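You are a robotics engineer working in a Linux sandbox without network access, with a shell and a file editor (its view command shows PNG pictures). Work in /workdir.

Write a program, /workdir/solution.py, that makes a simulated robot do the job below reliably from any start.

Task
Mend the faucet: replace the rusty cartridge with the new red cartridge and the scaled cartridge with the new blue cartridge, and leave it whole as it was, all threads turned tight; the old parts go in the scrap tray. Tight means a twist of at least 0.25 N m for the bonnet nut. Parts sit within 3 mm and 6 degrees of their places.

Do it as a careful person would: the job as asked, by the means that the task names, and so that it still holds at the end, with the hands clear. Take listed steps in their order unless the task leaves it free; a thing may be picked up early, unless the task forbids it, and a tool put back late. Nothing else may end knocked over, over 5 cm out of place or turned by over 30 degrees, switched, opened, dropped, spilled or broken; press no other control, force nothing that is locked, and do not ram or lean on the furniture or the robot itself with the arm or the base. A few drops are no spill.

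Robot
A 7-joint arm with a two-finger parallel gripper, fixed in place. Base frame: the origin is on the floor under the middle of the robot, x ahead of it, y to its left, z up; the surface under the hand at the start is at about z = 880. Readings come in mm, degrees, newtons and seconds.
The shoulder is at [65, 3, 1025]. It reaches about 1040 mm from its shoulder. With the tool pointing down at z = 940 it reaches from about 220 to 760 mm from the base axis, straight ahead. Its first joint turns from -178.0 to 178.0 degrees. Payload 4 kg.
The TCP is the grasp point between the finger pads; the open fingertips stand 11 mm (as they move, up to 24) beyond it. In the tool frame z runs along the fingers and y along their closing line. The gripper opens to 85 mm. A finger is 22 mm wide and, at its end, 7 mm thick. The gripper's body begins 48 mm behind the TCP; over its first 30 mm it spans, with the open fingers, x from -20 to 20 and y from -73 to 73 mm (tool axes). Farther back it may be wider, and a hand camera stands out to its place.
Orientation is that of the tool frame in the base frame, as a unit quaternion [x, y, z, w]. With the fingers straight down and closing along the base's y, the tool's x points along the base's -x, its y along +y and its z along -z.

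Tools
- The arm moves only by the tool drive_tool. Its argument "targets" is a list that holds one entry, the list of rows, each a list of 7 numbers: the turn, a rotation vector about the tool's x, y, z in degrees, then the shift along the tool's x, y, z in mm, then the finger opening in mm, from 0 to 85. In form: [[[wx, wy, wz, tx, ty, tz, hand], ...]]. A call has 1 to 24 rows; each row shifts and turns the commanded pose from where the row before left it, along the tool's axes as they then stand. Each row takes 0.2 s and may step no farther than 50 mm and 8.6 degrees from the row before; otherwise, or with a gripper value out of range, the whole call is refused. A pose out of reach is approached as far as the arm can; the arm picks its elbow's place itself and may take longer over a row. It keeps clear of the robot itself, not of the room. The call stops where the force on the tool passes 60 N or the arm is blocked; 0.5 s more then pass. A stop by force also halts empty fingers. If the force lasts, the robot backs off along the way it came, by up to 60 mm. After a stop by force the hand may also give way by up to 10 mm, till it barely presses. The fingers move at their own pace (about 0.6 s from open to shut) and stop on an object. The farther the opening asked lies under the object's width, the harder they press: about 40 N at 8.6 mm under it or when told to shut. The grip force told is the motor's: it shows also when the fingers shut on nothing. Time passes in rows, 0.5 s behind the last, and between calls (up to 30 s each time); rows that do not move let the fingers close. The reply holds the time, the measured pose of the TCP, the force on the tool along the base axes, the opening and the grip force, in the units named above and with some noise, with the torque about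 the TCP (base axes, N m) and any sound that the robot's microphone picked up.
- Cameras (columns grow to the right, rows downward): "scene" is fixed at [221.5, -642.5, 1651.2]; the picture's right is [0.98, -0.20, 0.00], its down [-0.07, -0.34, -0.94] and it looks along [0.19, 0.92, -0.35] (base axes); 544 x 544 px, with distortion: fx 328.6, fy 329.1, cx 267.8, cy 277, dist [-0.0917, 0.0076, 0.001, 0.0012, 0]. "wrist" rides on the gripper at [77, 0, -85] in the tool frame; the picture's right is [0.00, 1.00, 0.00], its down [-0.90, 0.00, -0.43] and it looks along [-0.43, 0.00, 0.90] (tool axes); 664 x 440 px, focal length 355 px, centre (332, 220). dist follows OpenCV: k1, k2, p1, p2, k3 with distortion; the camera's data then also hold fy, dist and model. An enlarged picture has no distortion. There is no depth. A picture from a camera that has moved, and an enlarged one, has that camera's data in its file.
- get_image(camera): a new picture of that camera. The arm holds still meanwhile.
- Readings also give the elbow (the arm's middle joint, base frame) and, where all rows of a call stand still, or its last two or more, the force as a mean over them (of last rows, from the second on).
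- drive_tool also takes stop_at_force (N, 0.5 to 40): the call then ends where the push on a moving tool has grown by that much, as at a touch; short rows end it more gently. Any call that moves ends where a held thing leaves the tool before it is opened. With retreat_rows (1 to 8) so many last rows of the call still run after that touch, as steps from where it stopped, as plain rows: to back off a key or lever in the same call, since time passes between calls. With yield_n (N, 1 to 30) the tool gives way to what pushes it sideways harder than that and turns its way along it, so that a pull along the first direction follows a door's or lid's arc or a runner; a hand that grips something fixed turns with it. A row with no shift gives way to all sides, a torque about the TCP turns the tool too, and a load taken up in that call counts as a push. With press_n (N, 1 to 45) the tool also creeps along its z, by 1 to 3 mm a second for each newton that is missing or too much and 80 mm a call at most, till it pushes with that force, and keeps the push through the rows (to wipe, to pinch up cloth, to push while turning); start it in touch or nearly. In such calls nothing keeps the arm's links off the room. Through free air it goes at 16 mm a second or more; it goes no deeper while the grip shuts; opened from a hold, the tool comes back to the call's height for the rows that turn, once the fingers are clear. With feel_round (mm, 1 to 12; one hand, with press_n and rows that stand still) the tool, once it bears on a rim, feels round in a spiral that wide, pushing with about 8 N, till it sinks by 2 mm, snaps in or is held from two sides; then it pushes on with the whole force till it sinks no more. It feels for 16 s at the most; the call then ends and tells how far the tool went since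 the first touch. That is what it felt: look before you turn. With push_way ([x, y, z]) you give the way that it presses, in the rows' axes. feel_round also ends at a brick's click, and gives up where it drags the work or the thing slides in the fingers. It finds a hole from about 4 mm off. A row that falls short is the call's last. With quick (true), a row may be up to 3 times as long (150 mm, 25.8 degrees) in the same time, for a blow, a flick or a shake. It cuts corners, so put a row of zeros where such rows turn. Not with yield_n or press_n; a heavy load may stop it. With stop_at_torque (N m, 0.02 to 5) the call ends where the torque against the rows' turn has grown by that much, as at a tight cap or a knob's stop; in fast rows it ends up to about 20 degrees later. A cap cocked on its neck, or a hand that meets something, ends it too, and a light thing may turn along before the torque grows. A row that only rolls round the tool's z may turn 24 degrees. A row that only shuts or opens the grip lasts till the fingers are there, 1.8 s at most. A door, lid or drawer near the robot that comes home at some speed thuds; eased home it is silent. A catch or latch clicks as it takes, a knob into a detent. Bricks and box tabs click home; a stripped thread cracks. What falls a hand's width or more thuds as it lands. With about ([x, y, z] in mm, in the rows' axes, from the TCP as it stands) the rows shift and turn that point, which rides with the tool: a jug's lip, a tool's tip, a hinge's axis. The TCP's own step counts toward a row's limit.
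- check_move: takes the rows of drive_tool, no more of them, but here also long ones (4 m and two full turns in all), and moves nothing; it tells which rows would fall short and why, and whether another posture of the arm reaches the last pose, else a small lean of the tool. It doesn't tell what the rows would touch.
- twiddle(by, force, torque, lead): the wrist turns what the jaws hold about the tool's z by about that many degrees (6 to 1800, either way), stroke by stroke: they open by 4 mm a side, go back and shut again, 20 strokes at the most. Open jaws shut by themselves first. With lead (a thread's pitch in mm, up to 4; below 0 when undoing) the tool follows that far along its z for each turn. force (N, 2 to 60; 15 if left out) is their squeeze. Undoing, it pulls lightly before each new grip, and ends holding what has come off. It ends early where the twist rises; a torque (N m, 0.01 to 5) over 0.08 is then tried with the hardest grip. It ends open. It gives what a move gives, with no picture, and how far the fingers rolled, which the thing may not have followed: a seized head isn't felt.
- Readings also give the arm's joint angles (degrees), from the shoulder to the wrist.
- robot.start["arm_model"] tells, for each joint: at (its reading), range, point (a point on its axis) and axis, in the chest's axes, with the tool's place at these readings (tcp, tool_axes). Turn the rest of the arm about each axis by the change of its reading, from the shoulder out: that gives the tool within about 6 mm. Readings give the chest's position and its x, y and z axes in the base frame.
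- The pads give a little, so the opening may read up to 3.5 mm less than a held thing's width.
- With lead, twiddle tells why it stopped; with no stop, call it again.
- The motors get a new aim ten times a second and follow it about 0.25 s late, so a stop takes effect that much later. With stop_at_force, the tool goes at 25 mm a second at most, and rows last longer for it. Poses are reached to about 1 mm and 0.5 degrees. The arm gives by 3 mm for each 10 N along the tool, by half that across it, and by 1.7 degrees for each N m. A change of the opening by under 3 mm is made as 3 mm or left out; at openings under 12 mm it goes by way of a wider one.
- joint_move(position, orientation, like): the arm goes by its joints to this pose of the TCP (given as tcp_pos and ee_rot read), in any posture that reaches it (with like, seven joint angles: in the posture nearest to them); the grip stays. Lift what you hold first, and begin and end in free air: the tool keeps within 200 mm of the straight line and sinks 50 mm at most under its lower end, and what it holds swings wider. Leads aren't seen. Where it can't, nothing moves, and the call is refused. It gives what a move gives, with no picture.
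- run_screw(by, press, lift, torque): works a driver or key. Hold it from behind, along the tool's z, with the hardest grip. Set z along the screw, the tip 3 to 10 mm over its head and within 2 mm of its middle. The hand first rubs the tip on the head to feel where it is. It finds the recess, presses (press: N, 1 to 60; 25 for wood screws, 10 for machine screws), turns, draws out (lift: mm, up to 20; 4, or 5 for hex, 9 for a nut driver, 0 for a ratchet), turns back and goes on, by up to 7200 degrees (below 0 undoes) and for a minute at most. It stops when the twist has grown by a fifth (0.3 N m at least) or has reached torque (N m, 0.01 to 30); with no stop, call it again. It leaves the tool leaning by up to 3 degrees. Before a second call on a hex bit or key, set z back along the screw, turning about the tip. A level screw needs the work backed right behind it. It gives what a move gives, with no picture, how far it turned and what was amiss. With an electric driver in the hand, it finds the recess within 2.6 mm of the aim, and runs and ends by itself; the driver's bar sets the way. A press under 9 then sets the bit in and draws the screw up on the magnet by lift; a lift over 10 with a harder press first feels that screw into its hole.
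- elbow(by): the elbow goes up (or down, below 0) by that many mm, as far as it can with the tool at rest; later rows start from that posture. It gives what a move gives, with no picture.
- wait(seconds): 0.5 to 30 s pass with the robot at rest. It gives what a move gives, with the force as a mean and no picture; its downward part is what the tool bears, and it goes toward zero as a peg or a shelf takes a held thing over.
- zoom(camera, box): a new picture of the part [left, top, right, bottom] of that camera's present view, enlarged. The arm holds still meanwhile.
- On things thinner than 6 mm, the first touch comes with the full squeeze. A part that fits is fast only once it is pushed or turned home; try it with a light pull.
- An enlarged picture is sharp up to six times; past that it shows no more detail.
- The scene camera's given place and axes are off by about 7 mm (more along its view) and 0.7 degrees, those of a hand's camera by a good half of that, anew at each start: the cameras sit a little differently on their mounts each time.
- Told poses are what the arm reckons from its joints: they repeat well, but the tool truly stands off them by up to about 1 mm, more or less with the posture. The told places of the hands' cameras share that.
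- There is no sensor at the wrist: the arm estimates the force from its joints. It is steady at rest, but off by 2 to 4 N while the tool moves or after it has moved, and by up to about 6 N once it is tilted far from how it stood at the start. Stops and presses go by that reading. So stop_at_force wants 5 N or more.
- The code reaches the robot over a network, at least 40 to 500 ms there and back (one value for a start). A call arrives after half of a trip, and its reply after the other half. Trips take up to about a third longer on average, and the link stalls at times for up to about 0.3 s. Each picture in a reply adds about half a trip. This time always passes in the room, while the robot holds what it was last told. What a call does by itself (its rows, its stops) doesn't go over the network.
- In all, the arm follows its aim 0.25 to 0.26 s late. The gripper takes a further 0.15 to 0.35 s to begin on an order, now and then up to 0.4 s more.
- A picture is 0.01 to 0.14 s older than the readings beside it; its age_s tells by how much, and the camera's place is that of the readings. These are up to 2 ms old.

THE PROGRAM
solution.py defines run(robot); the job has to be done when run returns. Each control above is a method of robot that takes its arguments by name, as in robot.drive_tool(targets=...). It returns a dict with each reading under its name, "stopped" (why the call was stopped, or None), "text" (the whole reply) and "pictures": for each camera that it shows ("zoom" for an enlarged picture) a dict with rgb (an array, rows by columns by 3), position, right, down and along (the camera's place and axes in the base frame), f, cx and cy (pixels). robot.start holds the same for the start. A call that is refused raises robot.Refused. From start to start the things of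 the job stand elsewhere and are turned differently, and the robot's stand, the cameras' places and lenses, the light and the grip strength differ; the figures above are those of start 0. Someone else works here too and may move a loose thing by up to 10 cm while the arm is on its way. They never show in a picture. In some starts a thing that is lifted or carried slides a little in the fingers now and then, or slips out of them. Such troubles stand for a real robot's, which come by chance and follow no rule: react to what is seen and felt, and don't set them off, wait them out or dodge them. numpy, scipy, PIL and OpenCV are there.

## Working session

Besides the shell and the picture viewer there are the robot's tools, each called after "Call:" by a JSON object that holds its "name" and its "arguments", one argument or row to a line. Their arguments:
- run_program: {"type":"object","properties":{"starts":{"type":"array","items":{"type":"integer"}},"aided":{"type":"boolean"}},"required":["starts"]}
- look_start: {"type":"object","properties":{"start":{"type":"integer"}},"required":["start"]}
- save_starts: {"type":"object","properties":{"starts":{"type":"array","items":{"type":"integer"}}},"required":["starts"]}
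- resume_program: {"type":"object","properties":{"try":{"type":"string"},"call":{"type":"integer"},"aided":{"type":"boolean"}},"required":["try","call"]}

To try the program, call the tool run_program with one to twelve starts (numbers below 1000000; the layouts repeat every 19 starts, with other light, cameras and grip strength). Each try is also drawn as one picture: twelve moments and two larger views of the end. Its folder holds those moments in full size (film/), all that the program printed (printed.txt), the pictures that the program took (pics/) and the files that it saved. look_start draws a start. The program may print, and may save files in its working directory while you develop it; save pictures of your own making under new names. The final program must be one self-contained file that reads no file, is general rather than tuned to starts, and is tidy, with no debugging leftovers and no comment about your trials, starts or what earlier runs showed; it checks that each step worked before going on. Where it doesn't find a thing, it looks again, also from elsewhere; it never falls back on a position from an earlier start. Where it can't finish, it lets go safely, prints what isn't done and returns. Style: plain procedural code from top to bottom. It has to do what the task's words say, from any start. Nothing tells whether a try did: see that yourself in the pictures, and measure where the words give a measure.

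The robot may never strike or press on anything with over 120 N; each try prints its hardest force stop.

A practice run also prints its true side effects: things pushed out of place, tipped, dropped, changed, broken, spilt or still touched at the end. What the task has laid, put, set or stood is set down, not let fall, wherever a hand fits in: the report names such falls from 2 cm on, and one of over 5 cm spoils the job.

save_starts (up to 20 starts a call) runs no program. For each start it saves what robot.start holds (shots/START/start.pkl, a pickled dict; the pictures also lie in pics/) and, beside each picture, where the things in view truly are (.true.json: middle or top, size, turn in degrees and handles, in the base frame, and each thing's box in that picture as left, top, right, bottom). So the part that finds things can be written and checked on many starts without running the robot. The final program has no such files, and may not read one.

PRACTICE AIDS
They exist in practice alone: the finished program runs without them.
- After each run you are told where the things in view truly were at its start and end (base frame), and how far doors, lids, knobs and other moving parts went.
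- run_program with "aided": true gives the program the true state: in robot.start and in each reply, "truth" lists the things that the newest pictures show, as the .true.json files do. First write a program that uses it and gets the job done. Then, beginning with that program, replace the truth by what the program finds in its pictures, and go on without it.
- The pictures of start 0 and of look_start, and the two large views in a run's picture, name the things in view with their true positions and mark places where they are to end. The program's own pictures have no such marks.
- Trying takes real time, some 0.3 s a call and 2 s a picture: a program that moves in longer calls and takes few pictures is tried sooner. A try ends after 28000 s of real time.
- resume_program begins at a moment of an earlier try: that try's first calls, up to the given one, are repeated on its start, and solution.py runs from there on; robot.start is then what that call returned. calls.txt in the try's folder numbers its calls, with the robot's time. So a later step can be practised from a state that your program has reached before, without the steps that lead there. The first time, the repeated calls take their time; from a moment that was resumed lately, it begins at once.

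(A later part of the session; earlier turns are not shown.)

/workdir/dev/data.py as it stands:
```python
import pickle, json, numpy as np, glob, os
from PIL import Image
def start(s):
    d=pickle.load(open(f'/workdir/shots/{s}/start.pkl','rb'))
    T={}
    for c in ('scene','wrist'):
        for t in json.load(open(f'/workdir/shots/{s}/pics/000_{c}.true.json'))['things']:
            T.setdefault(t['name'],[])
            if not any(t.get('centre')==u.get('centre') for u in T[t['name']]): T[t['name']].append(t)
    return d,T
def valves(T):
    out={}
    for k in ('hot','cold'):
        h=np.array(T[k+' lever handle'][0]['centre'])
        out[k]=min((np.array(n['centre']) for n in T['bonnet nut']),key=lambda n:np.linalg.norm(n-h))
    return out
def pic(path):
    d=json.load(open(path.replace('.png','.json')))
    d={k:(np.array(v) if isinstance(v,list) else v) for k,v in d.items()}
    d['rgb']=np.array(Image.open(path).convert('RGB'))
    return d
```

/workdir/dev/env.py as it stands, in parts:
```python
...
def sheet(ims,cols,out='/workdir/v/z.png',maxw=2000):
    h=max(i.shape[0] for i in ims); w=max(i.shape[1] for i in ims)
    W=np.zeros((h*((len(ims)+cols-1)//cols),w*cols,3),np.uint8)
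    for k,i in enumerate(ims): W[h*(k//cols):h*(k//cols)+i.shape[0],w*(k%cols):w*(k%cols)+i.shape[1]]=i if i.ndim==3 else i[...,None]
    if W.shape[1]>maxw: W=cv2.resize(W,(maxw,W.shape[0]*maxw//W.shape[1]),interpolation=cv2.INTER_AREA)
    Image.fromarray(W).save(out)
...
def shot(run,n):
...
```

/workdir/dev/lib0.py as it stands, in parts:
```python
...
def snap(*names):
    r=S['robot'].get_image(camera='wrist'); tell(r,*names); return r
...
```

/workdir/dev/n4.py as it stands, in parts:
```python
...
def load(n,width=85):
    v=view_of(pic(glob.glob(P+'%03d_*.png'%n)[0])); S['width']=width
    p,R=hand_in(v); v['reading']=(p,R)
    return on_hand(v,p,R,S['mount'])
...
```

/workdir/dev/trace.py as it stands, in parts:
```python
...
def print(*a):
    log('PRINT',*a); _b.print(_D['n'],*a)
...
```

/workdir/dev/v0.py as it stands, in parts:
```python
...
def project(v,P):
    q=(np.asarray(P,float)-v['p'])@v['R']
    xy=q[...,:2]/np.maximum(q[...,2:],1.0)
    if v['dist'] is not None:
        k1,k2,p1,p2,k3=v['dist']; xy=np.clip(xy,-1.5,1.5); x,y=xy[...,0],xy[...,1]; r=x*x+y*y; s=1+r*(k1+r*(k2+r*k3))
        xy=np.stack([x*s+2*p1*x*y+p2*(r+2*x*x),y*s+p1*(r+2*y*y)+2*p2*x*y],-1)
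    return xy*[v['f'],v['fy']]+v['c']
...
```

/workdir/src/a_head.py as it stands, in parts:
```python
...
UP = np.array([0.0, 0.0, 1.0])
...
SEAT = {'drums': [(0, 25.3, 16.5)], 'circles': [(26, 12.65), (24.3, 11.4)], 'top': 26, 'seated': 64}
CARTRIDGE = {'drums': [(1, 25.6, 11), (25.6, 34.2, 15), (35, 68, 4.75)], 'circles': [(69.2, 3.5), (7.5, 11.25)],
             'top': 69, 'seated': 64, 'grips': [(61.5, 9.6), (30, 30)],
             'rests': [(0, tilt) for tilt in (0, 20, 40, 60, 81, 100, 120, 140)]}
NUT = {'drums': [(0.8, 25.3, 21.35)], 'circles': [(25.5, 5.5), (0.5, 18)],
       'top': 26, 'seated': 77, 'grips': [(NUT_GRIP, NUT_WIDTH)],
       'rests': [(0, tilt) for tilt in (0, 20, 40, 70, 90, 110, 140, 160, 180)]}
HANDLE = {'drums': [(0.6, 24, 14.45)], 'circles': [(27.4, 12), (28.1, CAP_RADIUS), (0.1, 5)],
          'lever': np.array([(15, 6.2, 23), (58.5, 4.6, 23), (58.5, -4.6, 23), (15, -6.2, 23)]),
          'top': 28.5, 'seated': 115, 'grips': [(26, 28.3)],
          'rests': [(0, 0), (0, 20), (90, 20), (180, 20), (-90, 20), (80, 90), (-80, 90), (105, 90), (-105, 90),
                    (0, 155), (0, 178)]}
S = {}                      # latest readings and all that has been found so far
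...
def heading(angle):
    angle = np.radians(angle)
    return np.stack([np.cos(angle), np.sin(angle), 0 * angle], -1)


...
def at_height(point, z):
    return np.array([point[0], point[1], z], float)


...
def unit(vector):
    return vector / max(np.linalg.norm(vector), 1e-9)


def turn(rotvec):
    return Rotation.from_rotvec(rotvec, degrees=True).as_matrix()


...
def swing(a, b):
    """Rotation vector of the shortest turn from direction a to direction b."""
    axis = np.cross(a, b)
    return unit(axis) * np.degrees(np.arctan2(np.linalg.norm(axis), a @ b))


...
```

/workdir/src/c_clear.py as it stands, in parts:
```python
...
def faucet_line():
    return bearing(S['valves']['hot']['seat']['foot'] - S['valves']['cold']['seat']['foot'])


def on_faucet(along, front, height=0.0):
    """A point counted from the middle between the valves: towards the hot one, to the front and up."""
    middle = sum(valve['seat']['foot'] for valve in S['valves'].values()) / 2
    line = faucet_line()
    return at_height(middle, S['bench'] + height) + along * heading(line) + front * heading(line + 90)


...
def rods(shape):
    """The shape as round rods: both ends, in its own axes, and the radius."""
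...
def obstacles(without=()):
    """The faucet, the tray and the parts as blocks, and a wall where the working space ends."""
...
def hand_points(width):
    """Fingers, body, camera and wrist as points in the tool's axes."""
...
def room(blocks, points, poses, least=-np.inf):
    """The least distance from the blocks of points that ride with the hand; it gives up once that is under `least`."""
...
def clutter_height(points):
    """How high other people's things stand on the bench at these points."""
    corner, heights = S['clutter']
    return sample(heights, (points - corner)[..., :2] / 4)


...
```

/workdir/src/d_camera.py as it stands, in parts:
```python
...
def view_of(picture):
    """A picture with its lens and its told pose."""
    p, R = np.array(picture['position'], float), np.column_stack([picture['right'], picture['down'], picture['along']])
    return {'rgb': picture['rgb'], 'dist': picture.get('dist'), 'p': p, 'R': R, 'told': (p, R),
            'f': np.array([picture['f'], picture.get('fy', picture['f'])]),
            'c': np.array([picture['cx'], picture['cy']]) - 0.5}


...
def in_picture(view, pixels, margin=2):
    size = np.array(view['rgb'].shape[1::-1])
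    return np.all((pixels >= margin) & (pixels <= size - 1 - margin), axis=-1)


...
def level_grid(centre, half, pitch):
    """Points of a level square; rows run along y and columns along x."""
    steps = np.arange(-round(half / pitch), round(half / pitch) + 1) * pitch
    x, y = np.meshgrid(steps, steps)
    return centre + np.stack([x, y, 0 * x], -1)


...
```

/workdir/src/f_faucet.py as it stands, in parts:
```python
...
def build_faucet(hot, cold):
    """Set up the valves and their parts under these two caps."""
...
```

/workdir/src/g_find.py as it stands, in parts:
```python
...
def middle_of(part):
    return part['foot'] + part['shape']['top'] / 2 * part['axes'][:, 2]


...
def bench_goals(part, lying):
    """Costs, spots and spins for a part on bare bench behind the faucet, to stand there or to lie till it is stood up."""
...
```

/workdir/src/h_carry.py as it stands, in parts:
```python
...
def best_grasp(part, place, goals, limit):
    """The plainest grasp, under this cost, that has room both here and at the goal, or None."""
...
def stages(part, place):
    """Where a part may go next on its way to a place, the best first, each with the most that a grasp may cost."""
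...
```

View /tmp/a.png

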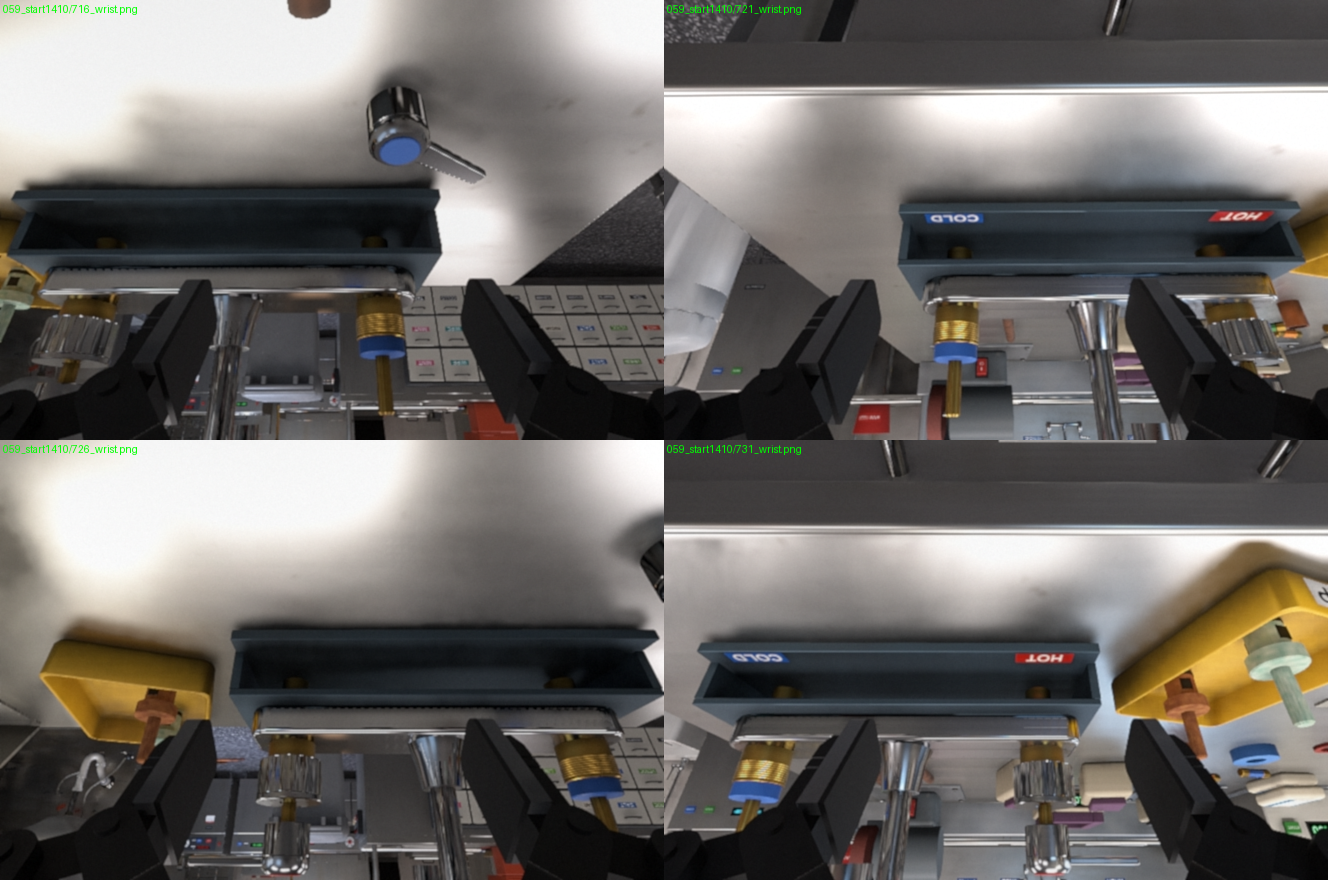

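```bash
cd /workdir && cp -r src old/src_058 && cat dev/env.py; echo ------; cat dev/n6.py; echo -----; cat dev/n3.py | head -50; echo ----; cat dev/ed.py; nproc; ls runs | grep -E "^05[5-7]"
```

```text
import sys,glob,pickle,json; sys.path.insert(0,'/workdir/dev')
from PIL import Image
import data
exec(''.join(open(f).read() for f in sorted(glob.glob('/workdir/src/[a-y]_*.py'))))
np.set_printoptions(precision=2,suppress=True,linewidth=200)
M0=np.array([-0.22+0.08,-0.17-0.08,-0.69,0.48,-0.83,-0.58])
S.update(mount=M0,bench=880.0,held=None,tray=None,grip=85,width=85,p=np.zeros(3),R=np.eye(3))
def sheet(ims,cols,out='/workdir/v/z.png',maxw=2000):
    h=max(i.shape[0] for i in ims); w=max(i.shape[1] for i in ims)
    W=np.zeros((h*((len(ims)+cols-1)//cols),w*cols,3),np.uint8)
    for k,i in enumerate(ims): W[h*(k//cols):h*(k//cols)+i.shape[0],w*(k%cols):w*(k%cols)+i.shape[1]]=i if i.ndim==3 else i[...,None]
    if W.shape[1]>maxw: W=cv2.resize(W,(maxw,W.shape[0]*maxw//W.shape[1]),interpolation=cv2.INTER_AREA)
    Image.fromarray(W).save(out)
def draw(v,shape,foot,axes,im=None,col=(0,255,0),k=1):
    im=cv2.resize(v['rgb'],None,fx=k,fy=k,interpolation=cv2.INTER_CUBIC) if im is None else im
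    pts,_=seen_outline(v,shape,foot,axes)
    for u in project(v,pts): cv2.circle(im,(int((u[0]+.5)*k*16-8),int((u[1]+.5)*k*16-8)),20,col,-1,cv2.LINE_AA,4)
    return im
def label(im,t): cv2.putText(im,t,(3,16),0,0.55,(0,0,0),3); cv2.putText(im,t,(3,16),0,0.55,(0,255,255),1); return im
import os
if os.path.exists('/workdir/v/z.png'): os.remove('/workdir/v/z.png')
def shot(run,n):
    "picture n of a traced run, with its state"
    M=pickle.load(open(f'/workdir/runs/{run}/meta.pkl','rb')); m=M[n]
    S.update(eye=m['eye'],eye_axes=m['eye_axes'],eye_offset=m['eye_offset'],mount=m['mount'],bench=m['bench'],p=m['p'],R=m['R'],width=m['width'],parts=m['parts'])
    f=sorted(glob.glob(f'/workdir/runs/{run}/pics/*.png'),key=lambda f:int(os.path.basename(f).split('_')[0]))[-len(M):][list(M).index(n)]
    for q in m['parts']+([m['held']] if m['held'] else []):
        q['shape']={26:NUT if 'rests' in q['shape'] or 'grip' in q['shape'] else SEAT,69:CARTRIDGE,28.5:HANDLE}[q['shape']['top']]
    v=view_of(data.pic(f)) if 'scene' in f else wrist_view(data.pic(f)); m['p'],m['R']=S['p'],S['R']
    return v,m
------
import sys,glob,json,pickle,re,os; sys.path[:0]=['/workdir','/workdir/dev']
import numpy as np, cv2
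from solution import *
from data import pic
np.set_printoptions(precision=2,suppress=True,linewidth=200)
def cases(g):
    for d in sorted(glob.glob('/workdir/runs/'+g)):
        meta=pickle.load(open(d+'/meta.pkl','rb'))
        pics=[p for p in sorted(glob.glob(d+'/pics/*.png'),key=lambda p:int(os.path.basename(p).split('_')[0])) if not os.path.basename(p).startswith('000')]
        keys=sorted(meta)
        if len(keys)!=len(pics): continue
        for k,f in zip(keys,pics):
            m=meta[k]
            if 'zoom' not in f or m['held']: continue
            P={p['name']:p for p in m['parts']}
            for c,side in (('red','hot'),('blue','cold')):
                if c+' cartridge' in P and P[c+' cartridge']['place']==side and P[side+' bonnet nut']['place']!=side:
                    T=[t for t in m['truth'] or [] if t['name']==c+' cartridge']
                    if not T: continue
                    S.update({k:m[k] for k in ('eye','eye_axes','eye_offset','width','mount','bench')})
                    v=view_of(pic(f)); v=on_hand(v,*hand_in(v),S['mount']); part=P[c+' cartridge']
                    if in_picture(v,project(v,part['foot']+69*UP),60) and np.linalg.norm(v['p']-part['foot'])<200:
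                        yield f,v,part,T[0]['yaw']
def star(stars):
    pts,tan=[],[]
    for h,ri,ro in stars:
        corners=np.where(np.arange(33)%2,ri,ro)[:,None]*heading(np.arange(33)*11.25)+h*UP
        for a,b in zip(corners,corners[1:]):
            pts+= [a+(b-a)*t for t in (.3,.7)]; tan+=[unit(b-a)]*2
    return np.array(pts),np.array(tan)
def twist(v,foot,yaw,stars,slack=0.1,reach=1.2,pitch=.15):
    pts,tan=star(stars); sh=level_grid(foot,reach,pitch).reshape(-1,1,3)
    spins=np.arange(-11,11.5,0.75)
    sc=np.array([agreement(v,sh+pts@turn((yaw+s)*UP).T,tan@turn((yaw+s)*UP).T,slack).max() for s in spins])
    z=(sc*np.exp(1j*np.radians(spins*16))).sum()
    return spins[sc.argmax()],np.degrees(np.angle(z))/16,sc.max(),sc.min()
if __name__=='__main__':
    C=list(cases('046_*'))[::2]; print(len(C))
    for stars in ([(69.2,3.2,3.7)],[(68.2,4.1,4.75)],[(69.2,3.2,3.7),(68.2,4.1,4.75)],[(69,3.2,3.7),(68,4.1,4.75)]):
        R=np.array([twist(v,p['foot'],y,stars) for f,v,p,y in C])
        print(stars,'hi',R[:,2].mean().round(2),'lo',R[:,3].mean().round(2)); print(R[:,1].round(1))
-----
import sys,glob,pickle,os,re,numpy as np
for d in sorted(sum((glob.glob('/workdir/runs/'+g) for g in sys.argv[1:]),[])):
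    try: meta=pickle.load(open(d+'/meta.pkl','rb'))
    except Exception: continue
    line=None; seq={'red':[],'blue':[]}
    for n in sorted(meta):
        m=meta[n]; T=m['truth'] or []
        for t in T:
            if t['name']=='faucet stand' and 'yaw' in t: line=t['yaw']
        for c,side in (('red','hot'),('blue','cold')):
            P={p['name']:p for p in m['parts']}
            if c+' cartridge' not in P or line is None: continue
            pl=P[c+' cartridge']['place']
            for t in T:
                if t['name']==c+' cartridge' and 'yaw' in t and pl in (side,'hand'):
                    st='hand' if pl=='hand' else 'handle' if P[side+' handle']['place']==side else 'nut' if P[side+' bonnet nut']['place']==side else 'set'
                    e=(t['yaw']-line+90)%180-90
                    if st=='hand' and t['centre'][2]<1000: continue
                    if not seq[c] or seq[c][-1]!=(st,e): seq[c].append((st,e))
    print(os.path.basename(d),' | '.join(c+' '+' '.join('%s:%.0f'%x for x in v[-6:]) for c,v in seq.items()))
----
def sub(p,a,b,new):
    p='/workdir/'+p; s=open(p).read(); i=s.index(a); j=s.index(b,i+1) if b else len(s)
    open(p,'w').write(s[:i]+new+s[j:])
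def rep(p,a,b):
    p='/workdir/'+p; s=open(p).read(); assert a in s,(p,a); open(p,'w').write(s.replace(a,b))
2
055_start1308
056_start1308
057_start1200
057_start1206
057_start1307
057_start1308
057_start1310
057_start1312
```

```bash
cd /workdir && cat > /tmp/m1.py <<'E'
exec(open('/workdir/dev/env.py').read())
S['bench']=880.
build_faucet(np.array([535., -287.4, 0]), np.array([391.3, -143.7, 0]))
ims=[]
for n in (716,731):
    v=view_of(data.pic(f'/workdir/runs/059_start1410/pics/{n}_wrist.png')); k=3
    im=cv2.resize(np.clip((v['rgb']/255.)**0.55*255,0,255).astype(np.uint8),None,fx=k,fy=k,interpolation=cv2.INTER_CUBIC)
    s=-1 if n==716 else 1
    for f,h,a,col in ((57,0,140,(0,255,0)),(57,8,140,(0,255,0)),(40,40,140,(255,0,0)),(40,46,140,(255,255,0)),(40,8,134,(0,255,255)),(40,40,134,(0,255,255))):
        for u in project(v,[on_faucet(x,s*f,h) for x in np.linspace(-a,a,15)]): cv2.circle(im,(int((u[0]+.5)*k),int((u[1]+.5)*k)),2,col,-1)
    ims.append(im[450:1000,:1400])
sheet(ims,1,'/tmp/a.png')
E
python3 /tmp/m1.py
```

```text
(no output)
```

View /tmp/a.png

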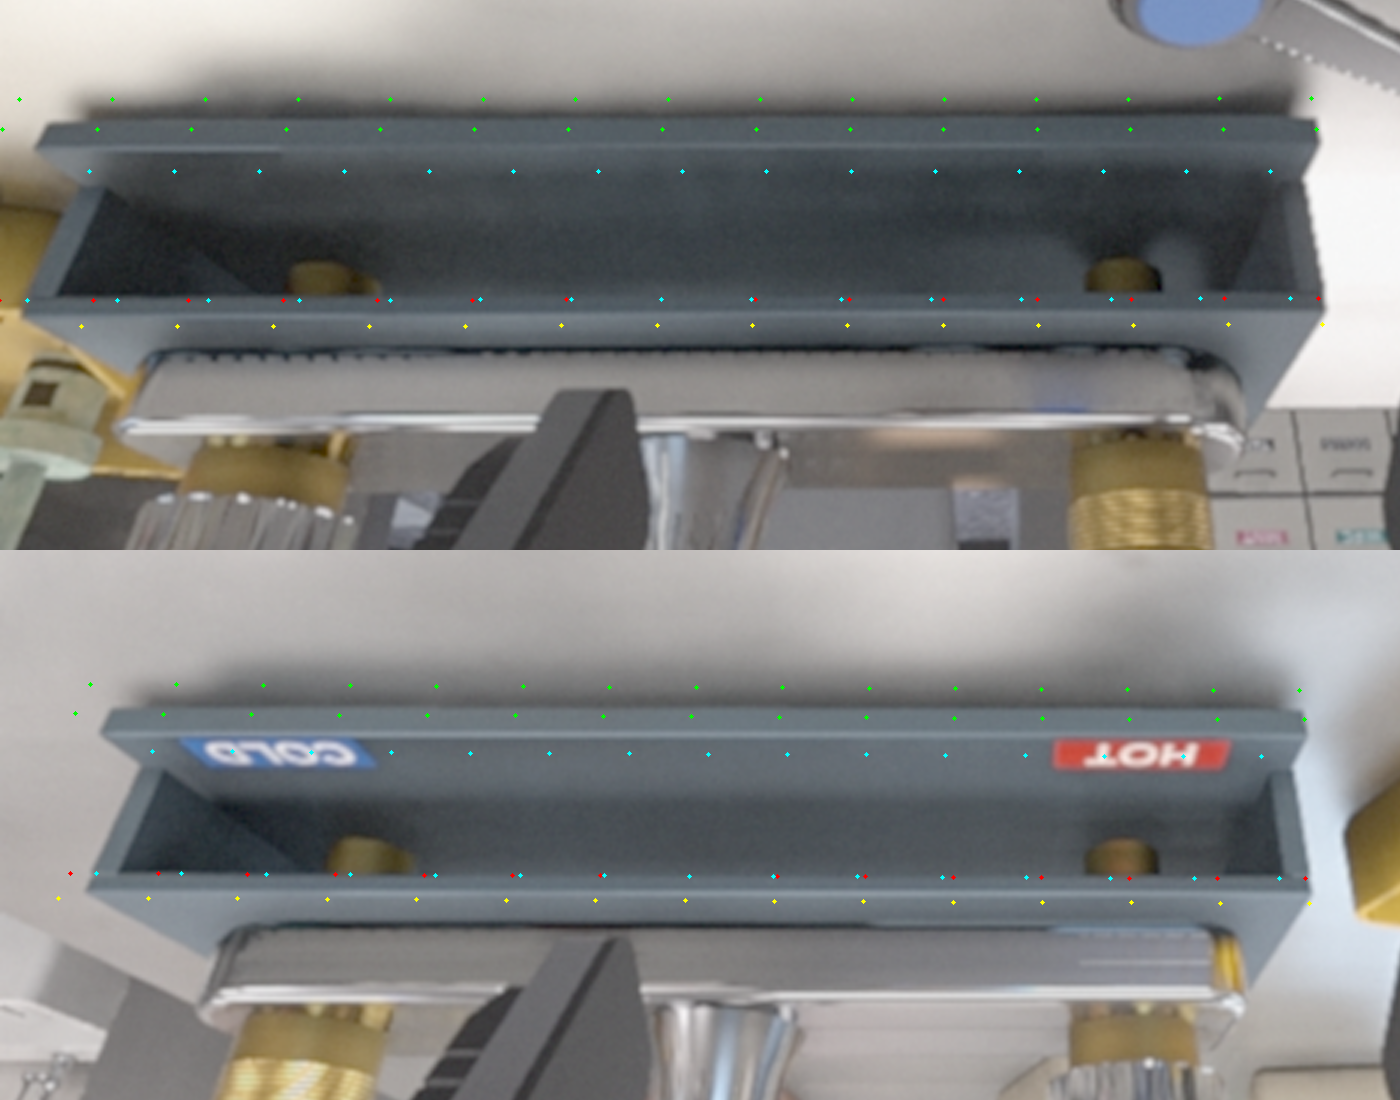

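```bash
cd /workdir && cat > /tmp/m2.py <<'E'
exec(open('/workdir/dev/env.py').read())
run='057_start1307'
M=pickle.load(open(f'/workdir/runs/{run}/meta.pkl','rb')); SN=pickle.load(open(f'/workdir/runs/{run}/snap.pkl','rb'))
S['valves']=pickle.loads(SN[200])['valves']
fs=sorted(glob.glob(f'/workdir/runs/{run}/pics/*.png'),key=lambda f:int(os.path.basename(f).split('_')[0]))[-len(M):]
c=[]
for n,f in zip(M,fs):
    if n<70: continue
    d=json.load(open(f[:-3]+'json')); p=np.array(d['position']); 
    loc=(p-on_faucet(0,0))@turn(faucet_line()*UP)
    v=view_of(dict(d,rgb=np.zeros((440,664,3))))
    u=project(v,[on_faucet(x,np.sign(loc[1])*50,20) for x in (-135,-60,0,60,135)])
    k=in_picture(v,u,30).sum()
    if k>=2 and abs(loc[1])>100: c.append((np.degrees(np.arctan2(loc[2]-20,abs(loc[1])-45)),n,k,loc.round(),os.path.basename(f)))
c.sort(key=by_first)
for x in c[:12]: print(x)
ims=[]
for x in c[:4]:
    v,m=shot(run,x[1]); k=2; s=np.sign(x[3][1])
    im=cv2.resize(np.clip((v['rgb']/255.)**0.55*255,0,255).astype(np.uint8),None,fx=k,fy=k,interpolation=cv2.INTER_CUBIC)
    for f,h,a,col in ((57,0,140,(0,255,0)),(57,8,140,(0,255,0)),(40,42,140,(255,0,0)),(40,46,140,(255,255,0)),(40,8,134,(0,255,255))):
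        for u in project(v,[on_faucet(x,s*f,h) for x in np.linspace(-a,a,21)]): cv2.circle(im,(int((u[0]+.5)*k),int((u[1]+.5)*k)),2,col,-1)
    ims.append(im)
sheet(ims,2,'/tmp/a.png')
E
python3 /tmp/m2.py
```

```text
(np.float64(47.469202471855574), 923, np.int64(4), array([ -43., -229.,  221.]), '987_zoom.png')
(np.float64(54.55212378712752), 459, np.int64(2), array([ 174., -141.,  155.]), '510_zoom.png')
(np.float64(61.83434263158226), 140, np.int64(2), array([ 163., -138.,  193.]), '167_zoom.png')
(np.float64(62.648179282289554), 524, np.int64(2), array([-184., -100.,  126.]), '577_zoom.png')
(np.float64(63.66062803919989), 100, np.int64(2), array([-112.,  141.,  213.]), '122_zoom.png')
(np.float64(67.49116572019396), 911, np.int64(3), array([-103.,  161.,  301.]), '975_wrist.png')
(np.float64(67.53739842168116), 1155, np.int64(3), array([-103.,  161.,  301.]), '1224_wrist.png')
(np.float64(67.61948423777837), 749, np.int64(3), array([-102.,  161.,  301.]), '809_wrist.png')
(np.float64(67.74302965749062), 1115, np.int64(3), array([-103.,  160.,  302.]), '1183_wrist.png')
(np.float64(69.6351656570008), 85, np.int64(2), array([124., 117., 214.]), '104_zoom.png')
(np.float64(69.6523530604675), 83, np.int64(2), array([ 98., 116., 212.]), '102_zoom.png')
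(np.float64(70.00373652797344), 98, np.int64(2), array([-92., 115., 213.]), '119_zoom.png')
```

View /tmp/a.png

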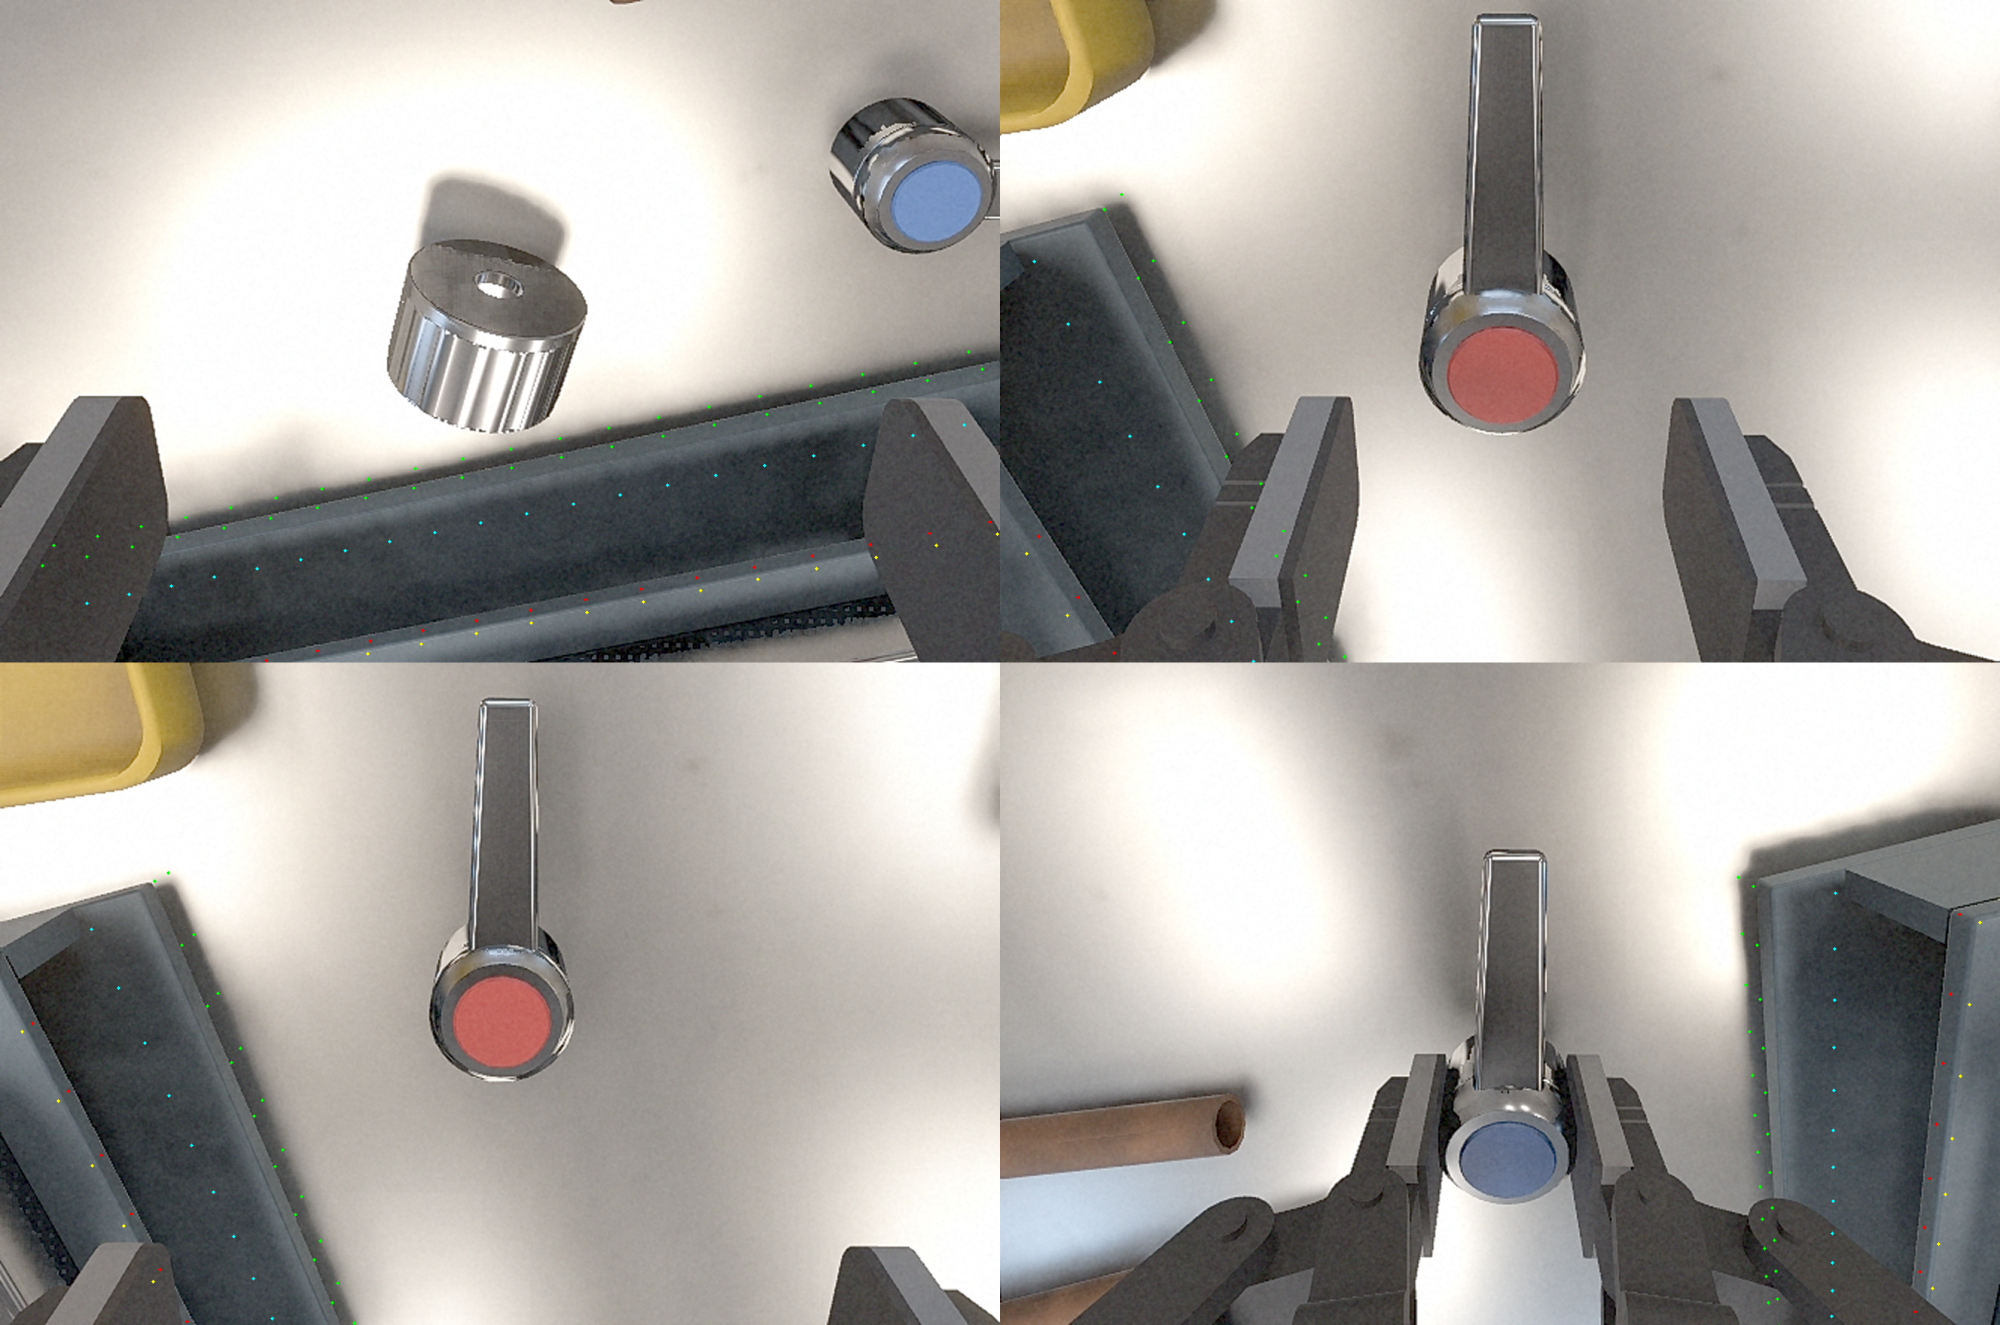

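```bash
cd /workdir && cat > dev/p1.py <<'E'
import sys,glob,pickle,time
src=sys.argv[1]
exec(''.join(open(f).read() for f in sorted(glob.glob(f'/workdir/{src}/[a-y]_*.py'))))
np.set_printoptions(precision=1,suppress=True,linewidth=200)
def load(run,n):
    S.clear(); S.update(pickle.loads(pickle.load(open(f'/workdir/runs/{run}/snap.pkl','rb'))[n]))
    S['clutter']=pickle.load(open(f'/workdir/runs/{run}/clutter.pkl','rb'))
    for q in S['parts']: q['shape']={26:NUT if 'rests' in q['shape'] else SEAT,69:CARTRIDGE,28.5:HANDLE}[q['shape']['top']]
    S['misses']=[]
def view_from(*a,**k): pass
def free_bench(near):
    grid=level_grid(on_faucet(0,-135),300,2)
    bare=(clutter_height(grid)<4)&(grid[...,0]*0==0)
    return grid[0,0],2*cv2.distanceTransform(bare.astype(np.uint8),cv2.DIST_L2,5)
def stand_dist(pts):
    a,f,h=((pts-on_faucet(0,0))@turn(faucet_line()*UP)).T
    d=[]
    for m,hl,hw,lo,hi in ((0,138,55,-9,8),(0,138,40,38.5,42),(0,126,29,42,62),(135,3,39,8,40),(-135,3,39,8,40),(101.6,9,9,16,100),(-101.6,9,9,16,100),(0,14,14,62,150)):
        e=np.stack([abs(a-m)-hl,abs(f)-hw,np.maximum(lo-h,h-hi)]); d.append(np.where(e.max(0)>0,np.linalg.norm(np.maximum(e,0),axis=0),e.max(0)))
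    return np.min(d)
def dense(shape):
    P=[]
    for a,b,r in rods(shape):
        ring=r*heading(np.arange(0,360,20.))@turn(swing(UP,unit(b-a))).T
        P+=[m+ring for m in np.linspace(a,b,12)]
    return np.vstack(P)
FLAT={'handle':[(0,0),(80,90),(-80,90),(80,90),(-80,90),(0,155)],'nut':[(0,0),(0,90),(0,180)],'new':[(0,81)]}
def sample_pose(rng,key,shape,kind):
    D=dense(shape)
    for _ in range(20000):
        spin,tilt=FLAT[key][rng.integers(len(FLAT[key]))]
        if kind=='prop':
            spin,tilt=(rng.choice([-1,1])*rng.uniform(100,170),90) if key=='handle' else (0,rng.choice([20,160,70,110]) if key=='nut' else rng.uniform(35,75))
        ax=Rotation.from_euler('zyz',[spin,tilt,rng.uniform(0,360)],degrees=True).as_matrix()
        side=-1 if rng.random()<0.8 else 1
        front=rng.uniform(36,54) if kind=='ledge' else rng.uniform(0,26) if kind=='deck' else rng.uniform(55,100)
        c=on_faucet(rng.uniform(-130,130),side*front)
        lev={'ledge':8,'deck':62}.get(kind,0)
        foot=at_height(c-ax[:,2]*(14 if key!='new' else 24),S['bench']+lev+0.05-(D@ax.T)[:,2].min())
        d=stand_dist(foot+D@ax.T)
        if d>0 and d<(1.5 if kind=='prop' else 8): return foot,ax
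    return None
res={}
runs=['057_start1200','057_start1206','057_start1307','057_start1308','057_start1310','057_start1312']
N=int(sys.argv[2])
for key in ('handle','nut','new'):
  for kind in ('beside','ledge','prop','deck'):
    out=[]; t=time.process_time()
    for k in range(N):
        load(runs[k%6],112); rng=np.random.default_rng(k)
        V=S['valves']['hot' if k%4<2 else 'cold']; part=V[key]
        V['handle']['place']='lost'
        if key!='handle': V['nut']['place']='lost'
        ps=sample_pose(rng,key,part['shape'],kind)
        if ps is None: out.append('.'); continue
        part.update(foot=ps[0],axes=ps[1],place='astray',tries=0)
        r='X'
        for goal,limit in stages(part,'bench'):
            g=best_grasp(part,goal,bench_goals(part,goal=='aside'),limit)
            if g:
                sp=room(obstacles([part]),hand_points(g['open']),[(g['p'],g['R'])])
                r=('t' if g.get('pinch') else goal[0]); r=r.upper() if sp<3.5 else r; break
        if r=='X' and len(sys.argv)>3: print('  X',k,(middle_of(part)-on_faucet(0,0))@turn(faucet_line()*UP),'z',part['axes'][:,2]@turn(faucet_line()*UP),'x',part['axes'][:,0]@turn(faucet_line()*UP))
        out.append(r)
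    print(key,kind,''.join(out),'fail',out.count('X'),'cpu %.1f'%((time.process_time()-t)/N),flush=True)
E
time timeout 570 python3 dev/p1.py old/src_058 12
```

```text
handle beside abaAaBaaAaaa fail 0 cpu 1.6
handle ledge XXXXXXXXXXXX fail 12 cpu 1.9
handle prop aaaXaaaaaaaa fail 1 cpu 1.9
handle deck XAabaXAaXXXa fail 5 cpu 1.7
nut beside aXaabaaaaaaa fail 1 cpu 1.6
nut ledge XXXXXXXXXXXX fail 12 cpu 1.8
nut prop AXAaXaabaabb fail 2 cpu 1.5
nut deck BAbbAAAaXAAB fail 1 cpu 1.4
new beside aaaaaaaaabaa fail 0 cpu 1.8
new ledge baXXaXXXXBaA fail 6 cpu 1.8
new prop aXXbXXbaXbbX fail 6 cpu 1.4
new deck aXaaaAAaaaAB fail 1 cpu 2.1
real	4m8.531s
user	4m7.534s
sys	0m0.494s
```

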